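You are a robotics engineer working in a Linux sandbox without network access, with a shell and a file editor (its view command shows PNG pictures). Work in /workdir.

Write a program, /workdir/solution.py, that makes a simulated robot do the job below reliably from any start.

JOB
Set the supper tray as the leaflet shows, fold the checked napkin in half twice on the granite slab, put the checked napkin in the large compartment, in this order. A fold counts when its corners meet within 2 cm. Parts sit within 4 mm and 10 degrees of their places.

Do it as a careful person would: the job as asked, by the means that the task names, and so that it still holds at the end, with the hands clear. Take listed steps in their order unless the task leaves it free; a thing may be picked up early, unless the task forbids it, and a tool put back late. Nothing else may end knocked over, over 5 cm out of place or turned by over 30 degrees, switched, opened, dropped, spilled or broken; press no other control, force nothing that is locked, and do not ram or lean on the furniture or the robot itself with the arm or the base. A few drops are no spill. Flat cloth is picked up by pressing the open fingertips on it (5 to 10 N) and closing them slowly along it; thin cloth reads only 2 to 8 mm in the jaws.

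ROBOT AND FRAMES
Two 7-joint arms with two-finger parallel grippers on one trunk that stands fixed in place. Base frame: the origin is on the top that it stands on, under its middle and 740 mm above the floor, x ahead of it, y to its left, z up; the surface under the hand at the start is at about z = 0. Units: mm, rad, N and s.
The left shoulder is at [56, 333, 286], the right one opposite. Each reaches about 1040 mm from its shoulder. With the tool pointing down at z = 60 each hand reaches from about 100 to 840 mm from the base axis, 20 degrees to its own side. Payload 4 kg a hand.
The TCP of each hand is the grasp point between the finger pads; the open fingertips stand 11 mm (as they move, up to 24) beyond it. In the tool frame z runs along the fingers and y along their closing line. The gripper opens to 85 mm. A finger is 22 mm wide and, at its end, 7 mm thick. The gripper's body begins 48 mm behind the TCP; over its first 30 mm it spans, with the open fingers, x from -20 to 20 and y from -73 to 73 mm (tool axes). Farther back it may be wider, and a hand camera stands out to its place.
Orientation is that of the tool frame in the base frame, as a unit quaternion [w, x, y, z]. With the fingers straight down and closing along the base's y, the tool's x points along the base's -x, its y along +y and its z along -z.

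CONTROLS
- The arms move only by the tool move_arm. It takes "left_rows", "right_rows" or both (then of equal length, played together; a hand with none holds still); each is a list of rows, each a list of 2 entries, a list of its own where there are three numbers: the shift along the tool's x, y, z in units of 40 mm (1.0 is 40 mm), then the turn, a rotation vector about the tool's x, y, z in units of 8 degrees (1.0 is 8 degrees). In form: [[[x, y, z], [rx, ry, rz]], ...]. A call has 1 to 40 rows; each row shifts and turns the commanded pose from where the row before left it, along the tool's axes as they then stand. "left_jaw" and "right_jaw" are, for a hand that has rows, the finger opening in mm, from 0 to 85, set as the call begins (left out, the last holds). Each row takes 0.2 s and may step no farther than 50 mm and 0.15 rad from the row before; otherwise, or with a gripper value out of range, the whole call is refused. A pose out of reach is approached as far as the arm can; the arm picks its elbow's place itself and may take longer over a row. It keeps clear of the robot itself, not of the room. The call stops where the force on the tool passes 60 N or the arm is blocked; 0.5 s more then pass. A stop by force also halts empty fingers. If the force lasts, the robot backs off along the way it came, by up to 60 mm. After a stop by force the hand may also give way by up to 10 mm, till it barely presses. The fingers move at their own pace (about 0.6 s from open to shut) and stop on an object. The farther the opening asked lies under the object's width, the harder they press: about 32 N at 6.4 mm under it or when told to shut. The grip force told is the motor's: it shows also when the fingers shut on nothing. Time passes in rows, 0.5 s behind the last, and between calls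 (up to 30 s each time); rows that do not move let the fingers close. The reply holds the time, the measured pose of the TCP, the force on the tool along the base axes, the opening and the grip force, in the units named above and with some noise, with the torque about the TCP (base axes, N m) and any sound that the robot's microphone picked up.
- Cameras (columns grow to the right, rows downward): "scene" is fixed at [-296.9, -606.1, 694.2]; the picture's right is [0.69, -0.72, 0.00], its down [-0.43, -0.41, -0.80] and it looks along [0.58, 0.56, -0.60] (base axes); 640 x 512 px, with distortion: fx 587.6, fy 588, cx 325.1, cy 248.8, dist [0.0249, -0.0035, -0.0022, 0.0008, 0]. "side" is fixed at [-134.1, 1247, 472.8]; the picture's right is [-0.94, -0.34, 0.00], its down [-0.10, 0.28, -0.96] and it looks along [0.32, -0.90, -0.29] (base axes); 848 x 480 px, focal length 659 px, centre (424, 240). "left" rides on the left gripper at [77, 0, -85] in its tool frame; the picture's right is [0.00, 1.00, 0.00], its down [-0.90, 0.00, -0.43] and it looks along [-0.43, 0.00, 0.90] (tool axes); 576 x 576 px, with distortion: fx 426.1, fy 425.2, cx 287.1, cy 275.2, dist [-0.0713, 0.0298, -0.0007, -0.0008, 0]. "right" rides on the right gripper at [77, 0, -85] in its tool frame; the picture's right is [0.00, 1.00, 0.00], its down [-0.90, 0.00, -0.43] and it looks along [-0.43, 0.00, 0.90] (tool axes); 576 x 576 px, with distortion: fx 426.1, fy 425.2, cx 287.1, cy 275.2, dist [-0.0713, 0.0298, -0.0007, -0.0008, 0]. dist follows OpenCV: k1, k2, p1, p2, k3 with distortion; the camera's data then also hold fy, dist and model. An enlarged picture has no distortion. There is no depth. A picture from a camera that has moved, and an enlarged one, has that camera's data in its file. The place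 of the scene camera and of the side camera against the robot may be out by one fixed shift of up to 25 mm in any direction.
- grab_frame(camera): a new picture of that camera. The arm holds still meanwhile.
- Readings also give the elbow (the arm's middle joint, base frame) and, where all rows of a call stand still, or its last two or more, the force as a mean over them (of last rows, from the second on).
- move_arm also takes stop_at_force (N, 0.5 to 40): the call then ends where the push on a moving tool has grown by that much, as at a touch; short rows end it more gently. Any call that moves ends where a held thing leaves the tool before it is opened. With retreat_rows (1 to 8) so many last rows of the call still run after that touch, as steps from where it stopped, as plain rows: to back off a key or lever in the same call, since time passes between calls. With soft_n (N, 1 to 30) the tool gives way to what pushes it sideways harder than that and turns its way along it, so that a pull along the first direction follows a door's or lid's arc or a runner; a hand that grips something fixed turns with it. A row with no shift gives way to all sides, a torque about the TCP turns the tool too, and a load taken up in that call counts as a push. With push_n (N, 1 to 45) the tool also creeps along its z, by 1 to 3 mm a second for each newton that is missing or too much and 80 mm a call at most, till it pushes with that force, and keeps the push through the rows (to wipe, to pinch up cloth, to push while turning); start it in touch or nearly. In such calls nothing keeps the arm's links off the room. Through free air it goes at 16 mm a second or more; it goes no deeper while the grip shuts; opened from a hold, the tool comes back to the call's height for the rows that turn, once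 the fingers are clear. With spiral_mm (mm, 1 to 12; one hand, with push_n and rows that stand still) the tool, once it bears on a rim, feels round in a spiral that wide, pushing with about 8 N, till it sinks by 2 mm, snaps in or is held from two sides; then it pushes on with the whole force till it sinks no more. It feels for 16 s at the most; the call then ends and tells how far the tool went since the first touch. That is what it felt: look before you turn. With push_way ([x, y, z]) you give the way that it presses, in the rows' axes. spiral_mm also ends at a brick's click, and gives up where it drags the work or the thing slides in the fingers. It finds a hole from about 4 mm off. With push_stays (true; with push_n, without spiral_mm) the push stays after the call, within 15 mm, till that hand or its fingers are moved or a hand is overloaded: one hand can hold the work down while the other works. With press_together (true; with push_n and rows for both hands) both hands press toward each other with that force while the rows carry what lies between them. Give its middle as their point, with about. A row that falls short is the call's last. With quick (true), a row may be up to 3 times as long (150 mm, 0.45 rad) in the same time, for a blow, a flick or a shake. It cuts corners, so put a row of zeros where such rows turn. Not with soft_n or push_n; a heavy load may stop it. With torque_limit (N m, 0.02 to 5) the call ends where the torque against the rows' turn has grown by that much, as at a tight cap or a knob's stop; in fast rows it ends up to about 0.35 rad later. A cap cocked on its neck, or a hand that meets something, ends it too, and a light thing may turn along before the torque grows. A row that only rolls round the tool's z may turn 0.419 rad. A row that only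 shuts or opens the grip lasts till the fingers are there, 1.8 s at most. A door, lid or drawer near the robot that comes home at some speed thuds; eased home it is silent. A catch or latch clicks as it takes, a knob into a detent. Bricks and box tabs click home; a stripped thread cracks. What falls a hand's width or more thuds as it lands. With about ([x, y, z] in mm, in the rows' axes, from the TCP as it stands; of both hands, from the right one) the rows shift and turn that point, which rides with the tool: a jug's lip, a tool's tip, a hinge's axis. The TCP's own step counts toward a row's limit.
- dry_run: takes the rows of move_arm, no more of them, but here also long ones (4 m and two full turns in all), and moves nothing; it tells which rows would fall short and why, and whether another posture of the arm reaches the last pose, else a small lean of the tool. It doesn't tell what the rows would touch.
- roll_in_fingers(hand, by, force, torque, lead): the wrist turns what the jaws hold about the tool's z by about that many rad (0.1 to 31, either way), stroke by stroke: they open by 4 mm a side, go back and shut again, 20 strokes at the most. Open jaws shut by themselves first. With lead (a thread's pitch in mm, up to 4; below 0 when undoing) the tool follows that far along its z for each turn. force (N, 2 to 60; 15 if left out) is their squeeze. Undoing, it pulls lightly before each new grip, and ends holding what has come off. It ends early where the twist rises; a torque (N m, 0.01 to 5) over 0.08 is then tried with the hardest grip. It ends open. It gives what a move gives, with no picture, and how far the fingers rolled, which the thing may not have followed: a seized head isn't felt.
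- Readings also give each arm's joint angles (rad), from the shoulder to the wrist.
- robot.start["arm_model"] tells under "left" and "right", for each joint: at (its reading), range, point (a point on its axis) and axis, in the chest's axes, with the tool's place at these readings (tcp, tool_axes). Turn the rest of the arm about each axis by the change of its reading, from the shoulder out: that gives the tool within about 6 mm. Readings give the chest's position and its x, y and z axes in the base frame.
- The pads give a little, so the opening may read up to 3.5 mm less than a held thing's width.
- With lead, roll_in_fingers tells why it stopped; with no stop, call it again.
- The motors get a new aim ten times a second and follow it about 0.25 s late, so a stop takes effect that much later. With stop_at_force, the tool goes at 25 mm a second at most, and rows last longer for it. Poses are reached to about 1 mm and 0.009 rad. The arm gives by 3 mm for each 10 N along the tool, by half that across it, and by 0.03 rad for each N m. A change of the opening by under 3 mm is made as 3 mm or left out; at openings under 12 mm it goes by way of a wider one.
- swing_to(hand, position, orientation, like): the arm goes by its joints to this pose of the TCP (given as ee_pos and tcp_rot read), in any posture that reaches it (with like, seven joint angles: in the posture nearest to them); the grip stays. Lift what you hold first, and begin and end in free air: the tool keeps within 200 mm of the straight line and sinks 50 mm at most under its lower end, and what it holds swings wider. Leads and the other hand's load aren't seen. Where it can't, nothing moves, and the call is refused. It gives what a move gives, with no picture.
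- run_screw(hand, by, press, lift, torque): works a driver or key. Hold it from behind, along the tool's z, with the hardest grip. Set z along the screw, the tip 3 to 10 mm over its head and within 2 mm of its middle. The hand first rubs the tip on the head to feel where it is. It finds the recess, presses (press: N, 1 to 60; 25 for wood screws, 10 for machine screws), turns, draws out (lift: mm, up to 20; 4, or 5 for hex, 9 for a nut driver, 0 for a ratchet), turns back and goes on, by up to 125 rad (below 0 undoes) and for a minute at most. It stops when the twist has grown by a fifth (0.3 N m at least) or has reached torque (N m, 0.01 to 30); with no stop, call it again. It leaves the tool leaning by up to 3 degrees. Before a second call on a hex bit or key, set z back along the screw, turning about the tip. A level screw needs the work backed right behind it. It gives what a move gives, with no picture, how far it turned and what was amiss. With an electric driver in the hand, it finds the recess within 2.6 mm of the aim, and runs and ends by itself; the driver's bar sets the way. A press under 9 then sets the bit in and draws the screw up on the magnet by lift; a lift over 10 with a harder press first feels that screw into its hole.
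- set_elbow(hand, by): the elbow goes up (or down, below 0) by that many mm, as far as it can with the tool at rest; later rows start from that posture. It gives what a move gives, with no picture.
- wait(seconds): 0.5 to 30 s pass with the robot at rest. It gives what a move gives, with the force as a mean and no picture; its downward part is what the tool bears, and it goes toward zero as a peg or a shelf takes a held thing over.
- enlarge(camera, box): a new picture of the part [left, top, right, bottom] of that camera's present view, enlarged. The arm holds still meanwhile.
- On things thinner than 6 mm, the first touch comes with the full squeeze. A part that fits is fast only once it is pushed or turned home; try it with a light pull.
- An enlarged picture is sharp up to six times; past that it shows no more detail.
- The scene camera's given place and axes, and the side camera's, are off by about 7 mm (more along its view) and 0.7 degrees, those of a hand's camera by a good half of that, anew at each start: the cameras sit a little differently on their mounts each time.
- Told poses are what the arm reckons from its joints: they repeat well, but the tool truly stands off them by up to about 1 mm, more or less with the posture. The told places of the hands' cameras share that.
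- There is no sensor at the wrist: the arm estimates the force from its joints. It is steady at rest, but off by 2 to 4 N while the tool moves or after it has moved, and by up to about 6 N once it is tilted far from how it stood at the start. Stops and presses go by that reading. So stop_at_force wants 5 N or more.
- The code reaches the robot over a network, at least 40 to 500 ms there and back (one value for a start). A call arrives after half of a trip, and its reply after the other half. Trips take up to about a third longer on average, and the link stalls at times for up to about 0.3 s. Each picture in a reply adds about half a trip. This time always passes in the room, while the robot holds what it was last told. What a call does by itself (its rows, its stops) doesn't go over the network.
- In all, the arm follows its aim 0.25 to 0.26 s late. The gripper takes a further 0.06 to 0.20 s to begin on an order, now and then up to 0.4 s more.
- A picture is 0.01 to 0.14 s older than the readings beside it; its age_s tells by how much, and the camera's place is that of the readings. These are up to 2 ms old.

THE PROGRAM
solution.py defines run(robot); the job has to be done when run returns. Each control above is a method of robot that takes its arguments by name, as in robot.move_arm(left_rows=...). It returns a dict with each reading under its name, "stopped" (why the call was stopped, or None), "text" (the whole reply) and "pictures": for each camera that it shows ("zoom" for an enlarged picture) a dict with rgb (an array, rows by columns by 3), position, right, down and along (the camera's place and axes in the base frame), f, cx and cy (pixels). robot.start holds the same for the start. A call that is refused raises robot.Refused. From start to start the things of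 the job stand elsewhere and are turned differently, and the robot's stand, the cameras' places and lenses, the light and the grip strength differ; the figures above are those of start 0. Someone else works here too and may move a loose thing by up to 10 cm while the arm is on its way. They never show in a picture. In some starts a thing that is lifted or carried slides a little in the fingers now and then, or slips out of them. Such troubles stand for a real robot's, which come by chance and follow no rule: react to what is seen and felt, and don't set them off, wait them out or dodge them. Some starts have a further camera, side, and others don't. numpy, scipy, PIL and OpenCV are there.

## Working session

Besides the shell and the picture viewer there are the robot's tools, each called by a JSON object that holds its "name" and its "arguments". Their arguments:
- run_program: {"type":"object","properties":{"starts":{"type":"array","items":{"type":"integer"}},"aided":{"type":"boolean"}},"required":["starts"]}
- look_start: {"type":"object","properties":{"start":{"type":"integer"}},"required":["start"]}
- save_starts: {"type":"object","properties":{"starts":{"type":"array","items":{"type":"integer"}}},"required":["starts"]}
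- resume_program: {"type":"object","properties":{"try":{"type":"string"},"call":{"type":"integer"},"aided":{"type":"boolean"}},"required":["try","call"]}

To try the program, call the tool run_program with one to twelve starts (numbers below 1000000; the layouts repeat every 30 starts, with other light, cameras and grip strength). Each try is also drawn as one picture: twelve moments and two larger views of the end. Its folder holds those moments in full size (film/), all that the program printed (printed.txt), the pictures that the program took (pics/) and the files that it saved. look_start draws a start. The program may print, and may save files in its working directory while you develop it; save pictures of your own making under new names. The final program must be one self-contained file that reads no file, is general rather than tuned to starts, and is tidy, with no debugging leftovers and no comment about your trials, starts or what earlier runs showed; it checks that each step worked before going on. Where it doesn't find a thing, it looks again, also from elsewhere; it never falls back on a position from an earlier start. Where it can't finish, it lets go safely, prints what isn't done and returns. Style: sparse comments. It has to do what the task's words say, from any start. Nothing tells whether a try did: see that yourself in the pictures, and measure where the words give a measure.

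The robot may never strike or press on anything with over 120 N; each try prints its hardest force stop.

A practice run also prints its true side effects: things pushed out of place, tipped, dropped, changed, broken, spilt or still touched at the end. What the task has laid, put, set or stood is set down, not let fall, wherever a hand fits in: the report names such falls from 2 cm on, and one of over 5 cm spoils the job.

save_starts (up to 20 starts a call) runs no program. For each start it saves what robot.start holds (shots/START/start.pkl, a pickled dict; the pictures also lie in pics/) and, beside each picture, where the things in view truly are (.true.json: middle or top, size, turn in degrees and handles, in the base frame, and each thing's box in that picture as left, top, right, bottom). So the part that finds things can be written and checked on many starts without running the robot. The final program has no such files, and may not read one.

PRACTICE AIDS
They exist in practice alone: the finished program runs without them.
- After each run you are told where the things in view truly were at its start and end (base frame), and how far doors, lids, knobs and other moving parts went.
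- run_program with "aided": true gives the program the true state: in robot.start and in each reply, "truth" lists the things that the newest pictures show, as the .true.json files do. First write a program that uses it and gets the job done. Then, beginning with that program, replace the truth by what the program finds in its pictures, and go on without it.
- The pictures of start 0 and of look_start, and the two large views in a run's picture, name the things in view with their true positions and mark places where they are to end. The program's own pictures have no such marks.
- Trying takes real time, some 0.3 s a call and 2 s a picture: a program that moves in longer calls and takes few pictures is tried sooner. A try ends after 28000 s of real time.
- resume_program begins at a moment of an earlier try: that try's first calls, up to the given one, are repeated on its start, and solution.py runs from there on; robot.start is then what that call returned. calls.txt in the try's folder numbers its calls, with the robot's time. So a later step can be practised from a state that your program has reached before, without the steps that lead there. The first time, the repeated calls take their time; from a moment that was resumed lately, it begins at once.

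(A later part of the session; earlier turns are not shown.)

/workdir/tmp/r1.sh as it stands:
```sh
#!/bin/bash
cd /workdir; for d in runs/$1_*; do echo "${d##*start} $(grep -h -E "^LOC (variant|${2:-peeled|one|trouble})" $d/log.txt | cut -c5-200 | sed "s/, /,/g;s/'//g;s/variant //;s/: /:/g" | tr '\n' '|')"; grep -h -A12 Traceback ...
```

{"name": "run_program", "arguments": {"starts": [11160,11161,11163,11183,11192,11196,11194,11197,11229,11225,11233,11232], "aided": true}}

```text
start 11160: the program ran to its end; ended at 76 s after 24 calls; force stops 0; side effects: none; picture: runs/046_start11160/film.png
truly, at the start (base frame, mm): soup cup middle [277.0, 378.0, 34.0], turned -109.0 degrees; soup cup cover middle [344.0, 318.0, 17.0], turned -93.0 degrees; salt pot middle [447.0, 454.0, 27.0], turned 125.0 degrees; pepper pot middle [530.0, 531.0, 27.0], turned -140.0 degrees; relish dish middle [460.0, 334.0, 16.0], turned -91.0 degrees; beech soup spoon middle [193.0, 418.0, 7.0], turned -59.0 degrees; checked napkin middle [371.0, -241.0, 8.0], its own corners [[209.0, -69.0, 9.0], [202.0, -392.0, 9.0], [525.0, -406.0, 9.0], [532.0, -82.0, 9.0]], 100% lying open; granite slab top [371.0, -240.0, 8.0], turned -91.0 degrees; large compartment top [301.0, 161.0, 6.0], turned -91.0 degrees; leaflet middle [646.0, 176.0, 133.0], turned -91.0 degrees; empanada middle [422.0, 624.0, 23.0], turned -88.0 degrees; supper tray middle [357.0, 130.0, 9.0], turned -91.0 degrees; empanada middle [340.0, 626.0, 23.0], turned -97.0 degrees; walnut board middle [340.0, 626.0, 6.0], turned -91.0 degrees; empanada middle [258.0, 627.0, 23.0], turned -86.0 degrees
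truly, at the end (base frame, mm): soup cup middle [277.0, 378.0, 34.0], turned -109.0 degrees; soup cup cover middle [344.0, 318.0, 17.0], turned -93.0 degrees; salt pot middle [447.0, 454.0, 27.0], turned 125.0 degrees; pepper pot middle [530.0, 531.0, 27.0], turned -140.0 degrees; relish dish middle [460.0, 334.0, 16.0], turned -91.0 degrees; beech soup spoon middle [193.0, 418.0, 7.0], turned -59.0 degrees; checked napkin middle [330.0, -232.0, 11.0], its own corners [[250.0, -70.0, 9.0], [258.0, -391.0, 9.0], [294.0, -385.0, 12.0], [275.0, -85.0, 34.0]], 49% lying open; granite slab top [371.0, -240.0, 8.0], turned -91.0 degrees; large compartment top [301.0, 161.0, 6.0], turned -91.0 degrees

start 11161: the program ran to its end; ended at 206 s after 90 calls; force stops 0; side effects: none; picture: runs/046_start11161/film.png
truly, at the start (base frame, mm): soup cup middle [119.0, -215.0, 34.0], turned -61.0 degrees; soup cup cover middle [304.0, -238.0, 17.0], turned -103.0 degrees; salt pot middle [503.0, -54.0, 27.0], turned 155.0 degrees; pepper pot middle [505.0, -152.0, 27.0], turned -71.0 degrees; relish dish middle [434.0, -202.0, 16.0], turned -82.0 degrees; beech soup spoon middle [233.0, -122.0, 7.0], turned -121.0 degrees; checked napkin middle [371.0, -806.0, 8.0], its own corners [[209.0, -634.0, 9.0], [202.0, -958.0, 9.0], [525.0, -972.0, 9.0], [532.0, -648.0, 9.0]], 100% lying open; granite slab top [371.0, -806.0, 8.0], turned -91.0 degrees; large compartment top [301.0, -404.0, 6.0], turned -91.0 degrees; empanada middle [422.0, 59.0, 23.0], turned -88.0 degrees; empanada middle [340.0, 60.0, 23.0], turned -97.0 degrees; walnut board middle [340.0, 60.0, 6.0], turned -91.0 degrees; empanada middle [258.0, 61.0, 23.0], turned -86.0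 degrees; supper tray middle [357.0, -435.0, 9.0], turned -91.0 degrees; white pizza box inner wall middle [352.0, 198.0, 2.0], turned to 0.0 degrees (shut 90.0, open 0.0); leaflet middle [646.0, -390.0, 133.0], turned -91.0 degrees
truly, at the end (base frame, mm): soup cup middle [119.0, -215.0, 34.0], turned -61.0 degrees; soup cup cover middle [304.0, -238.0, 17.0], turned -103.0 degrees; salt pot middle [503.0, -54.0, 27.0], turned 155.0 degrees; pepper pot middle [505.0, -152.0, 27.0], turned -71.0 degrees; relish dish middle [434.0, -202.0, 16.0], turned -82.0 degrees; beech soup spoon middle [233.0, -122.0, 7.0], turned -121.0 degrees; checked napkin middle [288.0, -413.0, 12.0], its own corners [[383.0, -477.0, 13.0], [379.0, -469.0, 7.0], [375.0, -469.0, 7.0], [375.0, -459.0, 7.0]], 25% lying open; granite slab top [371.0, -806.0, 8.0], turned -91.0 degrees; large compartment top [301.0, -404.0, 6.0], turned -91.0 degrees; supper tray middle [357.0, -435.0, 9.0], turned -91.0 degrees; leaflet middle [646.0, -390.0, 133.0], turned -91.0 degrees
truly, parts that move: white pizza box inner wall turns from 90 (shut) to 0 (open) degrees: 0 at the start, 0 to 0 on the way, 0 at the end

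start 11163: the program ran to its end; ended at 66 s after 23 calls; force stops 0; side effects: none; picture: runs/046_start11163/film.png
truly, at the start (base frame, mm): soup cup middle [98.0, -72.0, 34.0], turned -141.0 degrees; soup cup cover middle [260.0, -11.0, 17.0], turned -125.0 degrees; salt pot middle [429.0, 120.0, 27.0], turned 133.0 degrees; pepper pot middle [475.0, 150.0, 27.0], turned -144.0 degrees; relish dish middle [401.0, -43.0, 16.0], turned -117.0 degrees; beech soup spoon middle [228.0, 78.0, 7.0], turned -80.0 degrees; checked napkin middle [371.0, -594.0, 8.0], its own corners [[209.0, -422.0, 9.0], [202.0, -746.0, 9.0], [525.0, -759.0, 9.0], [532.0, -436.0, 9.0]], 100% lying open; granite slab top [371.0, -593.0, 8.0], turned -91.0 degrees; large compartment top [301.0, -192.0, 6.0], turned -91.0 degrees; supper tray middle [357.0, -223.0, 9.0], turned -91.0 degrees; leaflet middle [646.0, -178.0, 133.0], turned -91.0 degrees; empanada middle [422.0, 271.0, 23.0], turned -88.0 degrees; empanada middle [340.0, 272.0, 23.0], turned -97.0 degrees; walnut board middle [340.0, 272.0, 6.0], turned -91.0 degrees; empanada middle [258.0, 273.0, 23.0], turned -86.0 degrees
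truly, at the end (base frame, mm): soup cup middle [98.0, -72.0, 34.0], turned -141.0 degrees; soup cup cover middle [260.0, -11.0, 17.0], turned -125.0 degrees; salt pot middle [429.0, 120.0, 27.0], turned 133.0 degrees; pepper pot middle [475.0, 150.0, 27.0], turned -144.0 degrees; relish dish middle [401.0, -43.0, 16.0], turned -117.0 degrees; beech soup spoon middle [228.0, 78.0, 7.0], turned -80.0 degrees; checked napkin middle [376.0, -663.0, 12.0], its own corners [[215.0, -745.0, 9.0], [213.0, -738.0, 9.0], [536.0, -742.0, 9.0], [522.0, -689.0, 41.0]], 51% lying open; granite slab top [371.0, -593.0, 8.0], turned -91.0 degrees; large compartment top [301.0, -192.0, 6.0], turned -91.0 degrees
truly, parts that move: white pizza box left back ear turns from 90 (shut) to 0 (open) degrees: 0 at the start, 0 to 0 on the way, 0 at the end; white pizza box left lid wing turns from 90 (shut) to 0 (open) degrees: 0 at the start, 0 to 0 on the way, 0 at the end; white pizza box left side turns from 90 (shut) to 0 (open) degrees: 0 at the start, 0 to 0 on the way, 0 at the end

start 11183: the program ran to its end; ended at 51 s after 19 calls; force stops 0; side effects: none; picture: runs/046_start11183/film.png
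truly, at the start (base frame, mm): soup cup middle [100.0, 68.0, 34.0], turned -82.0 degrees; soup cup cover middle [263.0, 34.0, 17.0], turned -61.0 degrees; salt pot middle [514.0, 137.0, 27.0], turned 87.0 degrees; pepper pot middle [450.0, 173.0, 27.0], turned 61.0 degrees; relish dish middle [419.0, 83.0, 16.0], turned -73.0 degrees; beech soup spoon middle [273.0, 144.0, 7.0], turned -67.0 degrees; checked napkin middle [371.0, -524.0, 8.0], its own corners [[209.0, -352.0, 9.0], [202.0, -675.0, 9.0], [525.0, -689.0, 9.0], [532.0, -365.0, 9.0]], 100% lying open; granite slab top [371.0, -523.0, 8.0], turned -91.0 degrees; large compartment top [301.0, -122.0, 6.0], turned -91.0 degrees; supper tray middle [357.0, -152.0, 9.0], turned -91.0 degrees; leaflet middle [646.0, -107.0, 133.0], turned -91.0 degrees; empanada middle [422.0, 342.0, 23.0], turned -88.0 degrees; empanada middle [340.0, 343.0, 23.0], turned -97.0 degrees; walnut board middle [340.0, 343.0, 6.0], turned -91.0 degrees
truly, at the end (base frame, mm): soup cup middle [100.0, 68.0, 34.0], turned -82.0 degrees; soup cup cover middle [263.0, 34.0, 17.0], turned -61.0 degrees; salt pot middle [514.0, 137.0, 27.0], turned 87.0 degrees; pepper pot middle [450.0, 173.0, 27.0], turned 61.0 degrees; relish dish middle [419.0, 83.0, 16.0], turned -73.0 degrees; beech soup spoon middle [273.0, 144.0, 7.0], turned -67.0 degrees; checked napkin middle [382.0, -599.0, 12.0], its own corners [[232.0, -696.0, 9.0], [214.0, -661.0, 9.0], [537.0, -676.0, 9.0], [499.0, -660.0, 34.0]], 52% lying open; granite slab top [371.0, -523.0, 8.0], turned -91.0 degrees; large compartment top [301.0, -122.0, 6.0], turned -91.0 degrees
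truly, parts that move: white pizza box left back ear turns from 90 (shut) to 0 (open) degrees: 0 at the start, 0 to 0 on the way, 0 at the end; white pizza box left side turns from 90 (shut) to 0 (open) degrees: 0 at the start, 0 to 0 on the way, 0 at the end

start 11192: the program ran to its end; ended at 178 s after 79 calls; force stops 0; side effects: none; picture: runs/046_start11192/film.png
truly, at the start (base frame, mm): soup cup middle [270.0, 428.0, 34.0], turned -118.0 degrees; soup cup cover middle [388.0, 401.0, 17.0], turned -88.0 degrees; salt pot middle [488.0, 572.0, 27.0], turned 119.0 degrees; pepper pot middle [584.0, 579.0, 27.0], turned -162.0 degrees; relish dish middle [500.0, 486.0, 16.0], turned -52.0 degrees; beech soup spoon middle [170.0, 454.0, 7.0], turned -52.0 degrees; checked napkin middle [371.0, -170.0, 8.0], its own corners [[209.0, 2.0, 9.0], [202.0, -322.0, 9.0], [525.0, -335.0, 9.0], [532.0, -12.0, 9.0]], 100% lying open; granite slab top [371.0, -169.0, 8.0], turned -91.0 degrees; large compartment top [301.0, 232.0, 6.0], turned -91.0 degrees; supper tray middle [357.0, 201.0, 9.0], turned -91.0 degrees; empanada middle [422.0, 695.0, 23.0], turned -88.0 degrees; leaflet middle [646.0, 247.0, 133.0], turned -91.0 degrees; empanada middle [340.0, 696.0, 23.0], turned -97.0 degrees; walnut board middle [340.0, 696.0, 6.0], turned -91.0 degrees; empanada middle [258.0, 698.0, 23.0], turned -86.0 degrees
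truly, at the end (base frame, mm): soup cup middle [270.0, 428.0, 34.0], turned -118.0 degrees; soup cup cover middle [388.0, 401.0, 17.0], turned -88.0 degrees; salt pot middle [488.0, 572.0, 27.0], turned 119.0 degrees; pepper pot middle [584.0, 579.0, 27.0], turned -162.0 degrees; relish dish middle [500.0, 486.0, 16.0], turned -52.0 degrees; beech soup spoon middle [170.0, 454.0, 7.0], turned -52.0 degrees; checked napkin middle [307.0, 240.0, 15.0], its own corners [[245.0, 248.0, 7.0], [231.0, 166.0, 10.0], [230.0, 151.0, 7.0], [228.0, 160.0, 7.0]], 27% lying open; granite slab top [371.0, -169.0, 8.0], turned -91.0 degrees; large compartment top [301.0, 232.0, 6.0], turned -91.0 degrees; supper tray middle [357.0, 201.0, 9.0], turned -91.0 degrees; leaflet middle [646.0, 247.0, 133.0], turned -91.0 degrees; empanada middle [258.0, 698.0, 23.0], turned -86.0 degrees

start 11196: the program ran to its end; ended at 88 s after 39 calls; force stops 0; side effects: none; picture: runs/046_start11196/film.png
truly, at the start (base frame, mm): soup cup middle [106.0, -219.0, 34.0], turned -32.0 degrees; soup cup cover middle [248.0, -190.0, 17.0], turned -114.0 degrees; salt pot middle [501.0, -48.0, 27.0], turned 130.0 degrees; pepper pot middle [455.0, -117.0, 27.0], turned -36.0 degrees; relish dish middle [396.0, -270.0, 16.0], turned -95.0 degrees; beech soup spoon middle [216.0, -116.0, 7.0], turned -87.0 degrees; checked napkin middle [371.0, -806.0, 8.0], its own corners [[209.0, -634.0, 9.0], [202.0, -958.0, 9.0], [525.0, -972.0, 9.0], [532.0, -648.0, 9.0]], 100% lying open; granite slab top [371.0, -806.0, 8.0], turned -91.0 degrees; large compartment top [301.0, -404.0, 6.0], turned -91.0 degrees; empanada middle [422.0, 59.0, 23.0], turned -88.0 degrees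; supper tray middle [357.0, -435.0, 9.0], turned -91.0 degrees; empanada middle [340.0, 60.0, 23.0], turned -97.0 degrees; leaflet middle [646.0, -390.0, 133.0], turned -91.0 degrees; walnut board middle [340.0, 60.0, 6.0], turned -91.0 degrees; empanada middle [258.0, 61.0, 23.0], turned -86.0 degrees; white pizza box inner wall middle [352.0, 198.0, 2.0], turned to 0.0 degrees (shut 90.0, open 0.0)
truly, at the end (base frame, mm): soup cup middle [106.0, -219.0, 34.0], turned -32.0 degrees; soup cup cover middle [248.0, -190.0, 17.0], turned -114.0 degrees; salt pot middle [501.0, -48.0, 27.0], turned 130.0 degrees; pepper pot middle [455.0, -117.0, 27.0], turned -36.0 degrees; relish dish middle [396.0, -270.0, 16.0], turned -95.0 degrees; beech soup spoon middle [216.0, -116.0, 7.0], turned -87.0 degrees; checked napkin middle [375.0, -718.0, 13.0], its own corners [[261.0, -599.0, 9.0], [469.0, -651.0, 10.0], [471.0, -643.0, 9.0], [474.0, -653.0, 9.0]], 38% lying open; granite slab top [371.0, -806.0, 8.0], turned -91.0 degrees; large compartment top [301.0, -404.0, 6.0], turned -91.0 degrees; supper tray middle [357.0, -435.0, 9.0], turned -91.0 degrees; leaflet middle [646.0, -390.0, 133.0], turned -91.0 degrees
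truly, parts that move: white pizza box inner wall turns from 90 (shut) to 0 (open) degrees: 0 at the start, 0 to 0 on the way, 0 at the end; white pizza box left lid wing turns from 90 (shut) to 0 (open) degrees: 0 at the start, 0 to 0 on the way, 0 at the end; white pizza box right lid wing turns from 90 (shut) to 0 (open) degrees: 0 at the start, 0 to 0 on the way, 0 at the end; white pizza box back wall turns from 90 (shut) to 0 (open) degrees: -0 at the start, -0 to -0 on the way, -0 at the end; white pizza box left back ear turns from 90 (shut) to 0 (open) degrees: 0 at the start, 0 to 0 on the way, 0 at the end; white pizza box right back ear turns from 90 (shut) to 0 (open) degrees: 0 at the start, 0 to 0 on the way, 0 at the end

start 11194: the program ran to its end; ended at 196 s after 94 calls; force stops 0; side effects: none; picture: runs/046_start11194/film.png
truly, at the start (base frame, mm): soup cup middle [143.0, 6.0, 34.0], turned -72.0 degrees; soup cup cover middle [373.0, -22.0, 17.0], turned -105.0 degrees; salt pot middle [442.0, 121.0, 27.0], turned -176.0 degrees; pepper pot middle [480.0, 65.0, 27.0], turned 71.0 degrees; relish dish middle [505.0, 169.0, 16.0], turned 58.0 degrees; beech soup spoon middle [283.0, 100.0, 7.0], turned -77.0 degrees; checked napkin middle [371.0, -594.0, 8.0], its own corners [[209.0, -422.0, 9.0], [202.0, -746.0, 9.0], [525.0, -759.0, 9.0], [532.0, -436.0, 9.0]], 100% lying open; granite slab top [371.0, -593.0, 8.0], turned -91.0 degrees; large compartment top [301.0, -192.0, 6.0], turned -91.0 degrees; leaflet middle [646.0, -178.0, 133.0], turned -91.0 degrees; empanada middle [422.0, 271.0, 23.0], turned -88.0 degrees; supper tray middle [357.0, -223.0, 9.0], turned -91.0 degrees
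truly, at the end (base frame, mm): soup cup middle [143.0, 6.0, 34.0], turned -72.0 degrees; soup cup cover middle [373.0, -22.0, 17.0], turned -105.0 degrees; salt pot middle [442.0, 121.0, 27.0], turned -176.0 degrees; pepper pot middle [480.0, 65.0, 27.0], turned 71.0 degrees; relish dish middle [505.0, 169.0, 16.0], turned 58.0 degrees; beech soup spoon middle [283.0, 100.0, 7.0], turned -77.0 degrees; checked napkin middle [298.0, -190.0, 14.0], its own corners [[218.0, -265.0, 13.0], [221.0, -263.0, 7.0], [270.0, -266.0, 7.0], [287.0, -258.0, 7.0]], 25% lying open; granite slab top [371.0, -593.0, 8.0], turned -91.0 degrees; large compartment top [301.0, -192.0, 6.0], turned -91.0 degrees; supper tray middle [357.0, -223.0, 9.0], turned -91.0 degrees; leaflet middle [646.0, -178.0, 133.0], turned -91.0 degrees
truly, parts that move: white pizza box back wall turns from 90 (shut) to 0 (open) degrees: -0 at the start, -0 to -0 on the way, -0 at the end; white pizza box lid turns from 90 (shut) to 0 (open) degrees: 0 at the start, 0 to 0 on the way, 0 at the end; white pizza box left side turns from 90 (shut) to 0 (open) degrees: 0 at the start, 0 to 0 on the way, 0 at the end; white pizza box lid flap turns from 90 (shut) to 0 (open) degrees: 0 at the start, 0 to 0 on the way, 0 at the end; white pizza box right lid wing turns from 90 (shut) to 0 (open) degrees: 0 at the start, 0 to 0 on the way, 0 at the end; white pizza box left front ear turns from 90 (shut) to 0 (open) degrees: -0 at the start, -0 to -0 on the way, -0 at the end

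start 11197: the program ran to its end; ended at 198 s after 93 calls; force stops 0; side effects: none; picture: runs/046_start11197/film.png
truly, at the start (base frame, mm): soup cup middle [195.0, 393.0, 34.0], turned -91.0 degrees; soup cup cover middle [359.0, 448.0, 17.0], turned -61.0 degrees; salt pot middle [471.0, 526.0, 27.0], turned -104.0 degrees; pepper pot middle [545.0, 609.0, 27.0], turned -119.0 degrees; relish dish middle [511.0, 457.0, 16.0], turned -95.0 degrees; beech soup spoon middle [264.0, 553.0, 7.0], turned -97.0 degrees; checked napkin middle [407.0, -135.0, 8.0], its own corners [[244.0, 37.0, 9.0], [237.0, -286.0, 9.0], [560.0, -300.0, 9.0], [567.0, 24.0, 9.0]], 100% lying open; granite slab top [406.0, -134.0, 8.0], turned -91.0 degrees; large compartment top [336.0, 267.0, 6.0], turned -91.0 degrees; empanada middle [457.0, 730.0, 23.0], turned -88.0 degrees; supper tray middle [392.0, 236.0, 9.0], turned -91.0 degrees; empanada middle [375.0, 732.0, 23.0], turned -97.0 degrees; walnut board middle [375.0, 732.0, 6.0], turned -91.0 degrees; empanada middle [293.0, 733.0, 23.0], turned -86.0 degrees; white pizza box inner wall middle [387.0, 870.0, 2.0], turned to 0.0 degrees (shut 90.0, open 0.0); leaflet middle [682.0, 282.0, 133.0], turned -91.0 degrees
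truly, at the end (base frame, mm): soup cup middle [195.0, 393.0, 34.0], turned -91.0 degrees; soup cup cover middle [359.0, 448.0, 17.0], turned -61.0 degrees; salt pot middle [471.0, 526.0, 27.0], turned -104.0 degrees; pepper pot middle [545.0, 609.0, 27.0], turned -119.0 degrees; relish dish middle [511.0, 457.0, 16.0], turned -95.0 degrees; beech soup spoon middle [264.0, 553.0, 7.0], turned -97.0 degrees; checked napkin middle [340.0, 275.0, 14.0], its own corners [[347.0, 274.0, 7.0], [262.0, 214.0, 9.0], [260.0, 199.0, 7.0], [265.0, 196.0, 7.0]], 26% lying open; granite slab top [406.0, -134.0, 8.0], turned -91.0 degrees; large compartment top [336.0, 267.0, 6.0], turned -91.0 degrees; supper tray middle [392.0, 236.0, 9.0], turned -91.0 degrees; leaflet middle [682.0, 282.0, 133.0], turned -91.0 degrees
truly, parts that move: white pizza box inner wall turns from 90 (shut) to 0 (open) degrees: 0 at the start, 0 to 0 on the way, 0 at the end

start 11229: the program ran to its end; ended at 106 s after 41 calls; force stops 0; side effects: none; picture: runs/046_start11229/film.png
truly, at the start (base frame, mm): soup cup middle [107.0, -208.0, 34.0], turned 19.0 degrees; soup cup cover middle [346.0, -248.0, 17.0], turned -91.0 degrees; salt pot middle [568.0, -109.0, 27.0], turned 78.0 degrees; pepper pot middle [482.0, -127.0, 27.0], turned -70.0 degrees; relish dish middle [422.0, -176.0, 16.0], turned -74.0 degrees; beech soup spoon middle [200.0, -110.0, 7.0], turned 21.0 degrees; checked napkin middle [371.0, -806.0, 8.0], its own corners [[209.0, -634.0, 9.0], [202.0, -958.0, 9.0], [525.0, -972.0, 9.0], [532.0, -648.0, 9.0]], 100% lying open; granite slab top [371.0, -806.0, 8.0], turned -91.0 degrees; large compartment top [301.0, -404.0, 6.0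], turned -91.0 degrees; empanada middle [422.0, 59.0, 23.0], turned -88.0 degrees; empanada middle [340.0, 60.0, 23.0], turned -97.0 degrees; walnut board middle [340.0, 60.0, 6.0], turned -91.0 degrees; empanada middle [258.0, 61.0, 23.0], turned -86.0 degrees; white pizza box inner wall middle [352.0, 198.0, 2.0], turned to 0.0 degrees (shut 90.0, open 0.0); white pizza box wall top middle [352.0, 225.0, 2.0], turned to -0.0 degrees (shut 90.0, open 0.0); white pizza box front wall middle [353.0, 252.0, 2.0], turned to -0.0 degrees (shut 90.0, open 0.0)
truly, at the end (base frame, mm): soup cup middle [107.0, -208.0, 34.0], turned 19.0 degrees; soup cup cover middle [346.0, -248.0, 17.0], turned -91.0 degrees; salt pot middle [568.0, -109.0, 27.0], turned 78.0 degrees; pepper pot middle [482.0, -127.0, 27.0], turned -70.0 degrees; relish dish middle [422.0, -176.0, 16.0], turned -74.0 degrees; beech soup spoon middle [200.0, -110.0, 7.0], turned 21.0 degrees; checked napkin middle [370.0, -719.0, 13.0], its own corners [[205.0, -622.0, 9.0], [471.0, -660.0, 11.0], [479.0, -649.0, 10.0], [478.0, -651.0, 9.0]], 39% lying open; granite slab top [371.0, -806.0, 8.0], turned -91.0 degrees; large compartment top [301.0, -404.0, 6.0], turned -91.0 degrees; supper tray middle [357.0, -435.0, 9.0], turned -91.0 degrees; leaflet middle [650.0, -391.0, 133.0], turned -91.0 degrees
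truly, parts that move: white pizza box inner wall turns from 90 (shut) to 0 (open) degrees: 0 at the start, 0 to 0 on the way, 0 at the end; white pizza box wall top turns from 90 (shut) to 0 (open) degrees: -0 at the start, -0 to -0 on the way, -0 at the end; white pizza box front wall turns from 90 (shut) to 0 (open) degrees: -0 at the start, -0 to -0 on the way, -0 at the end

start 11225: the program ran to its end; ended at 72 s after 25 calls; force stops 0; side effects: none; picture: runs/046_start11225/film.png
truly, at the start (base frame, mm): soup cup middle [110.0, -59.0, 34.0], turned 23.0 degrees; soup cup cover middle [252.0, 16.0, 17.0], turned -70.0 degrees; salt pot middle [445.0, 111.0, 27.0], turned 111.0 degrees; pepper pot middle [484.0, 57.0, 27.0], turned -123.0 degrees; relish dish middle [511.0, 169.0, 16.0], turned 139.0 degrees; beech soup spoon middle [249.0, 84.0, 7.0], turned -122.0 degrees; checked napkin middle [371.0, -594.0, 8.0], its own corners [[209.0, -422.0, 9.0], [202.0, -746.0, 9.0], [525.0, -759.0, 9.0], [532.0, -436.0, 9.0]], 100% lying open; granite slab top [371.0, -593.0, 8.0], turned -91.0 degrees; large compartment top [301.0, -192.0, 6.0], turned -91.0 degrees; leaflet middle [646.0, -178.0, 133.0], turned -91.0 degrees; supper tray middle [357.0, -223.0, 9.0], turned -91.0 degrees
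truly, at the end (base frame, mm): soup cup middle [110.0, -59.0, 34.0], turned 23.0 degrees; soup cup cover middle [252.0, 16.0, 17.0], turned -70.0 degrees; salt pot middle [445.0, 111.0, 27.0], turned 111.0 degrees; pepper pot middle [484.0, 57.0, 27.0], turned -123.0 degrees; relish dish middle [511.0, 169.0, 16.0], turned 139.0 degrees; beech soup spoon middle [249.0, 84.0, 7.0], turned -122.0 degrees; checked napkin middle [363.0, -521.0, 13.0], its own corners [[192.0, -445.0, 9.0], [229.0, -457.0, 14.0], [512.0, -446.0, 10.0], [514.0, -445.0, 9.0]], 50% lying open; granite slab top [371.0, -593.0, 8.0], turned -91.0 degrees; large compartment top [301.0, -192.0, 6.0], turned -91.0 degrees
truly, parts that move: white pizza box back wall turns from 90 (shut) to 0 (open) degrees: -0 at the start, -0 to -0 on the way, -0 at the end; white pizza box left back ear turns from 90 (shut) to 0 (open) degrees: 0 at the start, 0 to 0 on the way, 0 at the end; white pizza box lid turns from 90 (shut) to 0 (open) degrees: 0 at the start, 0 to 0 on the way, 0 at the end; white pizza box left lid wing turns from 90 (shut) to 0 (open) degrees: 0 at the start, 0 to 0 on the way, 0 at the end; white pizza box left side turns from 90 (shut) to 0 (open) degrees: 0 at the start, 0 to 0 on the way, 0 at the end; white pizza box right back ear turns from 90 (shut) to 0 (open) degrees: 0 at the start, 0 to 0 on the way, 0 at the end

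start 11233: the program ran to its end; ended at 178 s after 70 calls; force stops 0; side effects: none; picture: runs/046_start11233/film.png
truly, at the start (base frame, mm): soup cup middle [270.0, 349.0, 34.0], turned -82.0 degrees; soup cup cover middle [416.0, 380.0, 17.0], turned -92.0 degrees; salt pot middle [472.0, 497.0, 27.0], turned 49.0 degrees; pepper pot middle [510.0, 434.0, 27.0], turned -59.0 degrees; relish dish middle [536.0, 542.0, 16.0], turned -54.0 degrees; beech soup spoon middle [328.0, 483.0, 7.0], turned -88.0 degrees; checked napkin middle [407.0, -205.0, 8.0], its own corners [[244.0, -33.0, 9.0], [237.0, -357.0, 9.0], [560.0, -370.0, 9.0], [567.0, -47.0, 9.0]], 100% lying open; granite slab top [406.0, -205.0, 8.0], turned -91.0 degrees; large compartment top [336.0, 197.0, 6.0], turned -91.0 degrees; supper tray middle [392.0, 166.0, 9.0], turned -91.0 degrees; empanada middle [457.0, 660.0, 23.0], turned -88.0 degrees; empanada middle [375.0, 661.0, 23.0], turned -97.0 degrees; walnut board middle [375.0, 661.0, 6.0], turned -91.0 degrees; leaflet middle [682.0, 233.0, 133.0], turned -91.0 degrees; empanada middle [293.0, 662.0, 23.0], turned -86.0 degrees; white pizza box inner wall middle [387.0, 799.0, 2.0], turned to 0.0 degrees (shut 90.0, open 0.0)
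truly, at the end (base frame, mm): soup cup middle [270.0, 349.0, 34.0], turned -82.0 degrees; soup cup cover middle [416.0, 380.0, 17.0], turned -92.0 degrees; salt pot middle [472.0, 497.0, 27.0], turned 49.0 degrees; pepper pot middle [510.0, 434.0, 27.0], turned -59.0 degrees; relish dish middle [536.0, 542.0, 16.0], turned -54.0 degrees; beech soup spoon middle [328.0, 483.0, 7.0], turned -88.0 degrees; checked napkin middle [336.0, 202.0, 12.0], its own corners [[406.0, 121.0, 7.0], [403.0, 132.0, 11.0], [412.0, 123.0, 9.0], [412.0, 122.0, 8.0]], 27% lying open; granite slab top [406.0, -205.0, 8.0], turned -91.0 degrees; large compartment top [336.0, 197.0, 6.0], turned -91.0 degrees; supper tray middle [392.0, 166.0, 9.0], turned -91.0 degrees; leaflet middle [682.0, 233.0, 133.0], turned -91.0 degrees
truly, parts that move: white pizza box inner wall turns from 90 (shut) to 0 (open) degrees: 0 at the start, 0 to 0 on the way, 0 at the end; white pizza box left front ear turns from 90 (shut) to 0 (open) degrees: -0 at the start, -0 to -0 on the way, -0 at the end

start 11232: the program ran to its end; ended at 137 s after 64 calls; force stops 0; side effects: none; picture: runs/046_start11232/film.png
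truly, at the start (base frame, mm): soup cup middle [121.0, -45.0, 34.0], turned -26.0 degrees; soup cup cover middle [259.0, -2.0, 17.0], turned -118.0 degrees; salt pot middle [594.0, 133.0, 27.0], turned -79.0 degrees; pepper pot middle [515.0, 101.0, 27.0], turned 33.0 degrees; relish dish middle [453.0, -16.0, 16.0], turned -111.0 degrees; beech soup spoon middle [292.0, 63.0, 7.0], turned -116.0 degrees; checked napkin middle [371.0, -594.0, 8.0], its own corners [[209.0, -422.0, 9.0], [202.0, -746.0, 9.0], [525.0, -759.0, 9.0], [532.0, -436.0, 9.0]], 100% lying open; granite slab top [371.0, -593.0, 8.0], turned -91.0 degrees; large compartment top [301.0, -192.0, 6.0], turned -91.0 degrees; supper tray middle [357.0, -223.0, 9.0], turned -91.0 degrees; leaflet middle [646.0, -178.0, 133.0], turned -91.0 degrees; empanada middle [422.0, 271.0, 23.0], turned -88.0 degrees; empanada middle [340.0, 272.0, 23.0], turned -97.0 degrees; walnut board middle [340.0, 272.0, 6.0], turned -91.0 degrees; empanada middle [258.0, 273.0, 23.0], turned -86.0 degrees
truly, at the end (base frame, mm): soup cup middle [121.0, -45.0, 34.0], turned -26.0 degrees; soup cup cover middle [259.0, -2.0, 17.0], turned -118.0 degrees; salt pot middle [594.0, 133.0, 27.0], turned -79.0 degrees; pepper pot middle [515.0, 101.0, 27.0], turned 33.0 degrees; relish dish middle [453.0, -16.0, 16.0], turned -111.0 degrees; beech soup spoon middle [292.0, 63.0, 7.0], turned -116.0 degrees; checked napkin middle [366.0, -639.0, 14.0], its own corners [[228.0, -528.0, 9.0], [459.0, -574.0, 11.0], [472.0, -571.0, 9.0], [471.0, -567.0, 9.0]], 38% lying open; granite slab top [371.0, -593.0, 8.0], turned -91.0 degrees; large compartment top [301.0, -192.0, 6.0], turned -91.0 degrees; supper tray middle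 [357.0, -223.0, 9.0], turned -91.0 degrees
truly, parts that move: white pizza box left back ear turns from 90 (shut) to 0 (open) degrees: 0 at the start, 0 to 0 on the way, 0 at the end
```

```bash
cd /workdir; bash tmp/r1.sh 046 'shut|held|one|before|two|c-turned|c-shut|c-up|c-end|trouble|stopped' | sed 's/ top / t/g' | cut -c1-900
```

```text
11160 0 {g2:0.33,edge:3,back2:40,last:0,eu:-8}|shut [1.5,2.0] 1-3 [-289,-15] 2-4 [-287,-4] t24 |held [1.5,2.0] 1-3 [-42,-11] 2-4 [-26,0] t40 |one  1-3 [-25,-15] 2-4 [-36,6] t34 |
11161 1 {g2:0.33,edge:3,back2:40,last:0,eu:-8}|shut [2.1] 1-3 [-324,9] 2-4 [-315,32] t22 |held [2.1] 1-3 [1,0] 2-4 [-52,18] t36 |one  1-3 [2,0] 2-4 [-1,13] t26 |before [24.0] 1-3 [2,0] 2-4 [-1,12] t26 {hang:15.0,rimerr:-2.1,true:[10,22]}|shut2 [2.4] 1-3 [1,4] 2-4 [1,5] t43 |held2 [2.4] K1 [1,4] K2 [-5,4] K4 [-7,-24] sp 29 t46 |two  K1 [1,4] K2 [-2,12] K4 [-1,9] sp 12 t39 |c-turned  K1 [-1,-4] K2 [2,-13] K4 [3,-19] sp 19 t38 {yaw:1.4}|c-shut [13.2] K1 [1,-3] K2 [-1,-8] K4 [-5,-10] sp 11 t49 {facing:-91}|c-up [3.9] K1 [-4,7] K2 [-8,4] K4 [-19,40] sp 45 t223 |c-end  K1 [-10,0] K2 [-10,4] K4 [-18,8] sp 20 t43 {off:[-13,-10],size:[153,157]}|
11163 3 {g2:0.33,edge:3,back2:40,last:0,eu:-8}|shut [2.0] 1-3 [-316,-32] 2-4 [-324,-6] t24 |held [2.0] 1-3 [-69,-24] 2-4 [7,2] t40 |one  1-3 [-53,-16] 2-4 [7,2] t41 |
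11183 23 {g2:0.33,edge:3,back2:40,last:0,eu:-8}|shut [1.7] 1-3 [-312,-33] 2-4 [-323,4] t36 |held [2.0] 1-3 [-20,-33] 2-4 [35,19] t41 |one  1-3 [-15,-39] 2-4 [35,19] t42 |
11192 2 {g2:0.33,edge:4,sign:-1,back2:40}|shut [2.0,2.0] 1-3 [-291,-11] 2-4 [-294,-4] t24 |held [2.0,2.0] 1-3 [-26,-7] 2-4 [-27,0] t44 |one  1-3 [-1,-8] 2-4 [-1,-1] t26 |before [24.5] 1-3 [-2,-9] 2-4 [-1,-1] t26 {hang:8.9,rimerr:-0.6,true:[7,6]}|shut2 [2.0] 1-3 [-2,-9] 2-4 [8,1] t32 |held2 [2.0] K1 [4,-5] K2 [8,-3] K4 [0,-11] sp 11 t37 |two  K1 [5,-4] K2 [9,-2] K4 [0,-6] sp 10 t37 |stopped stopped in row 2 (right hand):the held thing left the tool; the commanded pose is now the measured one|c-turned  K1 [-4,-5] K2 [-2,-9] K4 [-7,0] sp 10 t38 {yaw:-0.7}|c-shut [2.8] K1 [-10,2] K2 [-12,-5] K4 [-12,7] sp 14 t40 {facing:-91}|c-up [2.8] K1 [20,74] K2 [17,75] K4 [55,113] sp 124 t219 |c-end  K1 [13,-88] K2 [11,-97] K4 [10,-82] sp 98 t48 {off:[6,6],size:[163,159]}|
11194 4 {g2:0.33,edge:4,sign:-1,back2:40}|shut [2.1] 1-3 [-323,15] 2-4 [-315,36] t23 |held [2.1] 1-3 [-4,2] 2-4 [-56,25] t45 |one  1-3 [-3,1] 2-4 [-2,13] t25 |before [24.4] 1-3 [-4,1] 2-4 [-4,11] t24 {hang:13.6,rimerr:-1.9,true:[9,21]}|shut2 [2.1] 1-3 [-4,1] 2-4 [4,8] t35 |held2 [2.1] K1 [-4,3] K2 [-10,-6] K4 [-13,-37] sp 41 t41 |two  K1 [-4,4] K2 [-6,1] K4 [-9,2] sp 9 t28 |c-turned  K1 [3,3] K2 [1,5] K4 [2,8] sp 8 t28 {yaw:0.4}|c-shut [2.8] K1 [7,2] K2 [2,3] K4 [3,5] sp 7 t45 {facing:-92}|c-up [2.8] K1 [11,-1] K2 [54,61] K4 [45,86] sp 98 t220 |c-end  K1 [-8,-17] K2 [-7,-66] K4 [-9,-69] sp 69 t37 {off:[-3,1],size:[147,158]}|
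11196 6 {g2:0.33,edge:4,sign:-1,back2:40}|shut [2.0] 1-3 [-324,18] 2-4 [-315,39] t23 |held [2.0] 1-3 [10,-5] 2-4 [-54,15] t31 |one  1-3 [10,-4] 2-4 [0,8] t26 |before [24.6] 1-3 [11,-4] 2-4 [-1,6] t26 {hang:16.0,rimerr:-2.4,true:[17,24]}|shut2 [1.6] 1-3 [10,-3] 2-4 [-4,20] t35 |held2 [1.6] K1 [10,-3] K2 [2,-11] K4 [50,-215] sp 220 t44 |two  K1 [10,-3] K2 [2,-5] K4 [50,-215] sp 220 t43 |
11197 7 {g2:0.33,edge:4,sign:-1,back2:40}|shut [2.0,2.0] 1-3 [-297,-12] 2-4 [-289,-4] t24 |held [2.0,2.0] 1-3 [-32,-5] 2-4 [-23,1] t39 |one  1-3 [-7,-5] 2-4 [-1,4] t27 |before [23.9] 1-3 [-7,-5] 2-4 [-1,4] t26 {hang:7.3,rimerr:-1.4,true:[1,5]}|shut2 [2.0] 1-3 [-7,-5] 2-4 [10,5] t29 |held2 [2.0] K1 [-2,-3] K2 [2,-5] K4 [-9,-7] sp 11 t37 |two  K1 [0,-1] K2 [3,-3] K4 [-8,-3] sp 11 t36 |c-turned  K1 [-2,-1] K2 [-4,-3] K4 [-4,8] sp 11 t36 {yaw:0.6}|c-shut [2.8] K1 [-9,5] K2 [-8,3] K4 [-8,14] sp 16 t42 {facing:-91}|c-up [2.8] K1 [63,96] K2 [92,135] K4 [90,144] sp 169 t217 |c-end  K1 [80,-79] K2 [85,-77] K4 [83,-62] sp 115 t34 {off:[3,7],size:[161,151]}|
11225 5 {g2:0.22,edge:3,sign:-1,back2:40,last:0}|shut [1.9] 1-3 [-323,5] 2-4 [-316,29] t23 |held [1.9] 1-3 [-1,-3] 2-4 [11,50] t43 |one  1-3 [-1,-2] 2-4 [-12,37] t48 |
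11229 9 {g2:0.22,edge:3,sign:-1,back2:40,last:0}|shut [2.0] 1-3 [-324,13] 2-4 [-315,37] t22 |held [2.0] 1-3 [2,0] 2-4 [-51,18] t34 |one  1-3 [2,0] 2-4 [3,14] t26 |before [24.5] 1-3 [2,0] 2-4 [2,13] t26 {hang:17.7,rimerr:-3.0,true:[9,22]}|shut2 [1.7] 1-3 [2,0] 2-4 [0,20] t35 |held2 [1.7] K1 [2,1] K2 [-4,-16] K4 [22,-274] sp 275 t41 |two  K1 [2,1] K2 [-9,-7] K4 [23,-274] sp 275 t40 |
11232 12 {g2:0.22,edge:3,sign:-1,back2:40,last:0}|shut [1.9] 1-3 [-323,12] 2-4 [-316,33] t23 |held [1.9] 1-3 [-4,1] 2-4 [-56,24] t44 |one  1-3 [-4,1] 2-4 [-8,21] t29 |before [24.4] 1-3 [-4,2] 2-4 [-3,13] t26 {hang:19.6,rimerr:-3.3,true:[13,26]}|shut2 [1.5] 1-3 [-4,2] 2-4 [-5,16] t36 |held2 [1.5] K1 [-4,1] K2 [-3,-21] K4 [34,-244] sp 248 t43 |two  K1 [-4,1] K2 [-7,-12] K4 [35,-244] sp 248 t42 |
11233 13 {g2:0.22,edge:3,sign:-1,back2:40,last:0}|shut [1.9,1.9] 1-3 [-291,-13] 2-4 [-296,-3] t26 |held [1.9,1.9] 1-3 [-31,-7] 2-4 [-36,-1] t36 |one  1-3 [0,-7] 2-4 [6,-2] t26 |before [24.3] 1-3 [-1,-7] 2-4 [7,-2] t26 {hang:8.3,rimerr:-0.6,true:[7,5]}|shut2 [1.9] 1-3 [-1,-7] 2-4 [10,-1] t35 |held2 [1.9] K1 [5,-5] K2 [2,-15] K4 [-7,-24] sp 25 t38 |two  K1 [5,-4] K2 [4,-6] K4 [-5,-14] sp 15 t38 |c-turned  K1 [-4,5] K2 [-3,6] K4 [7,13] sp 14 t37 {yaw:1.5}|c-shut [3.2] K1 [-3,3] K2 [-5,4] K4 [3,13] sp 13 t38 {facing:-91}|c-up [3.2] K1 [-4,10] K2 [-2,13] K4 [6,23] sp 24 t214 |c-end  K1 [-6,1] K2 [-6,2] K4 [3,11] sp 13 t30 {off:[-1,5],size:[158,160]}|
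```

```bash
cd /workdir; python tmp/tagm.py 046 6 300 'c-shut,zoom,end' 11161 11233 11192 11194 11197; cp tmp/m1.png tmp/m2.png; python tmp/tagm.py 046 4 400 'one' 11160 11225 11232 11183
```

```text
(no output)
```

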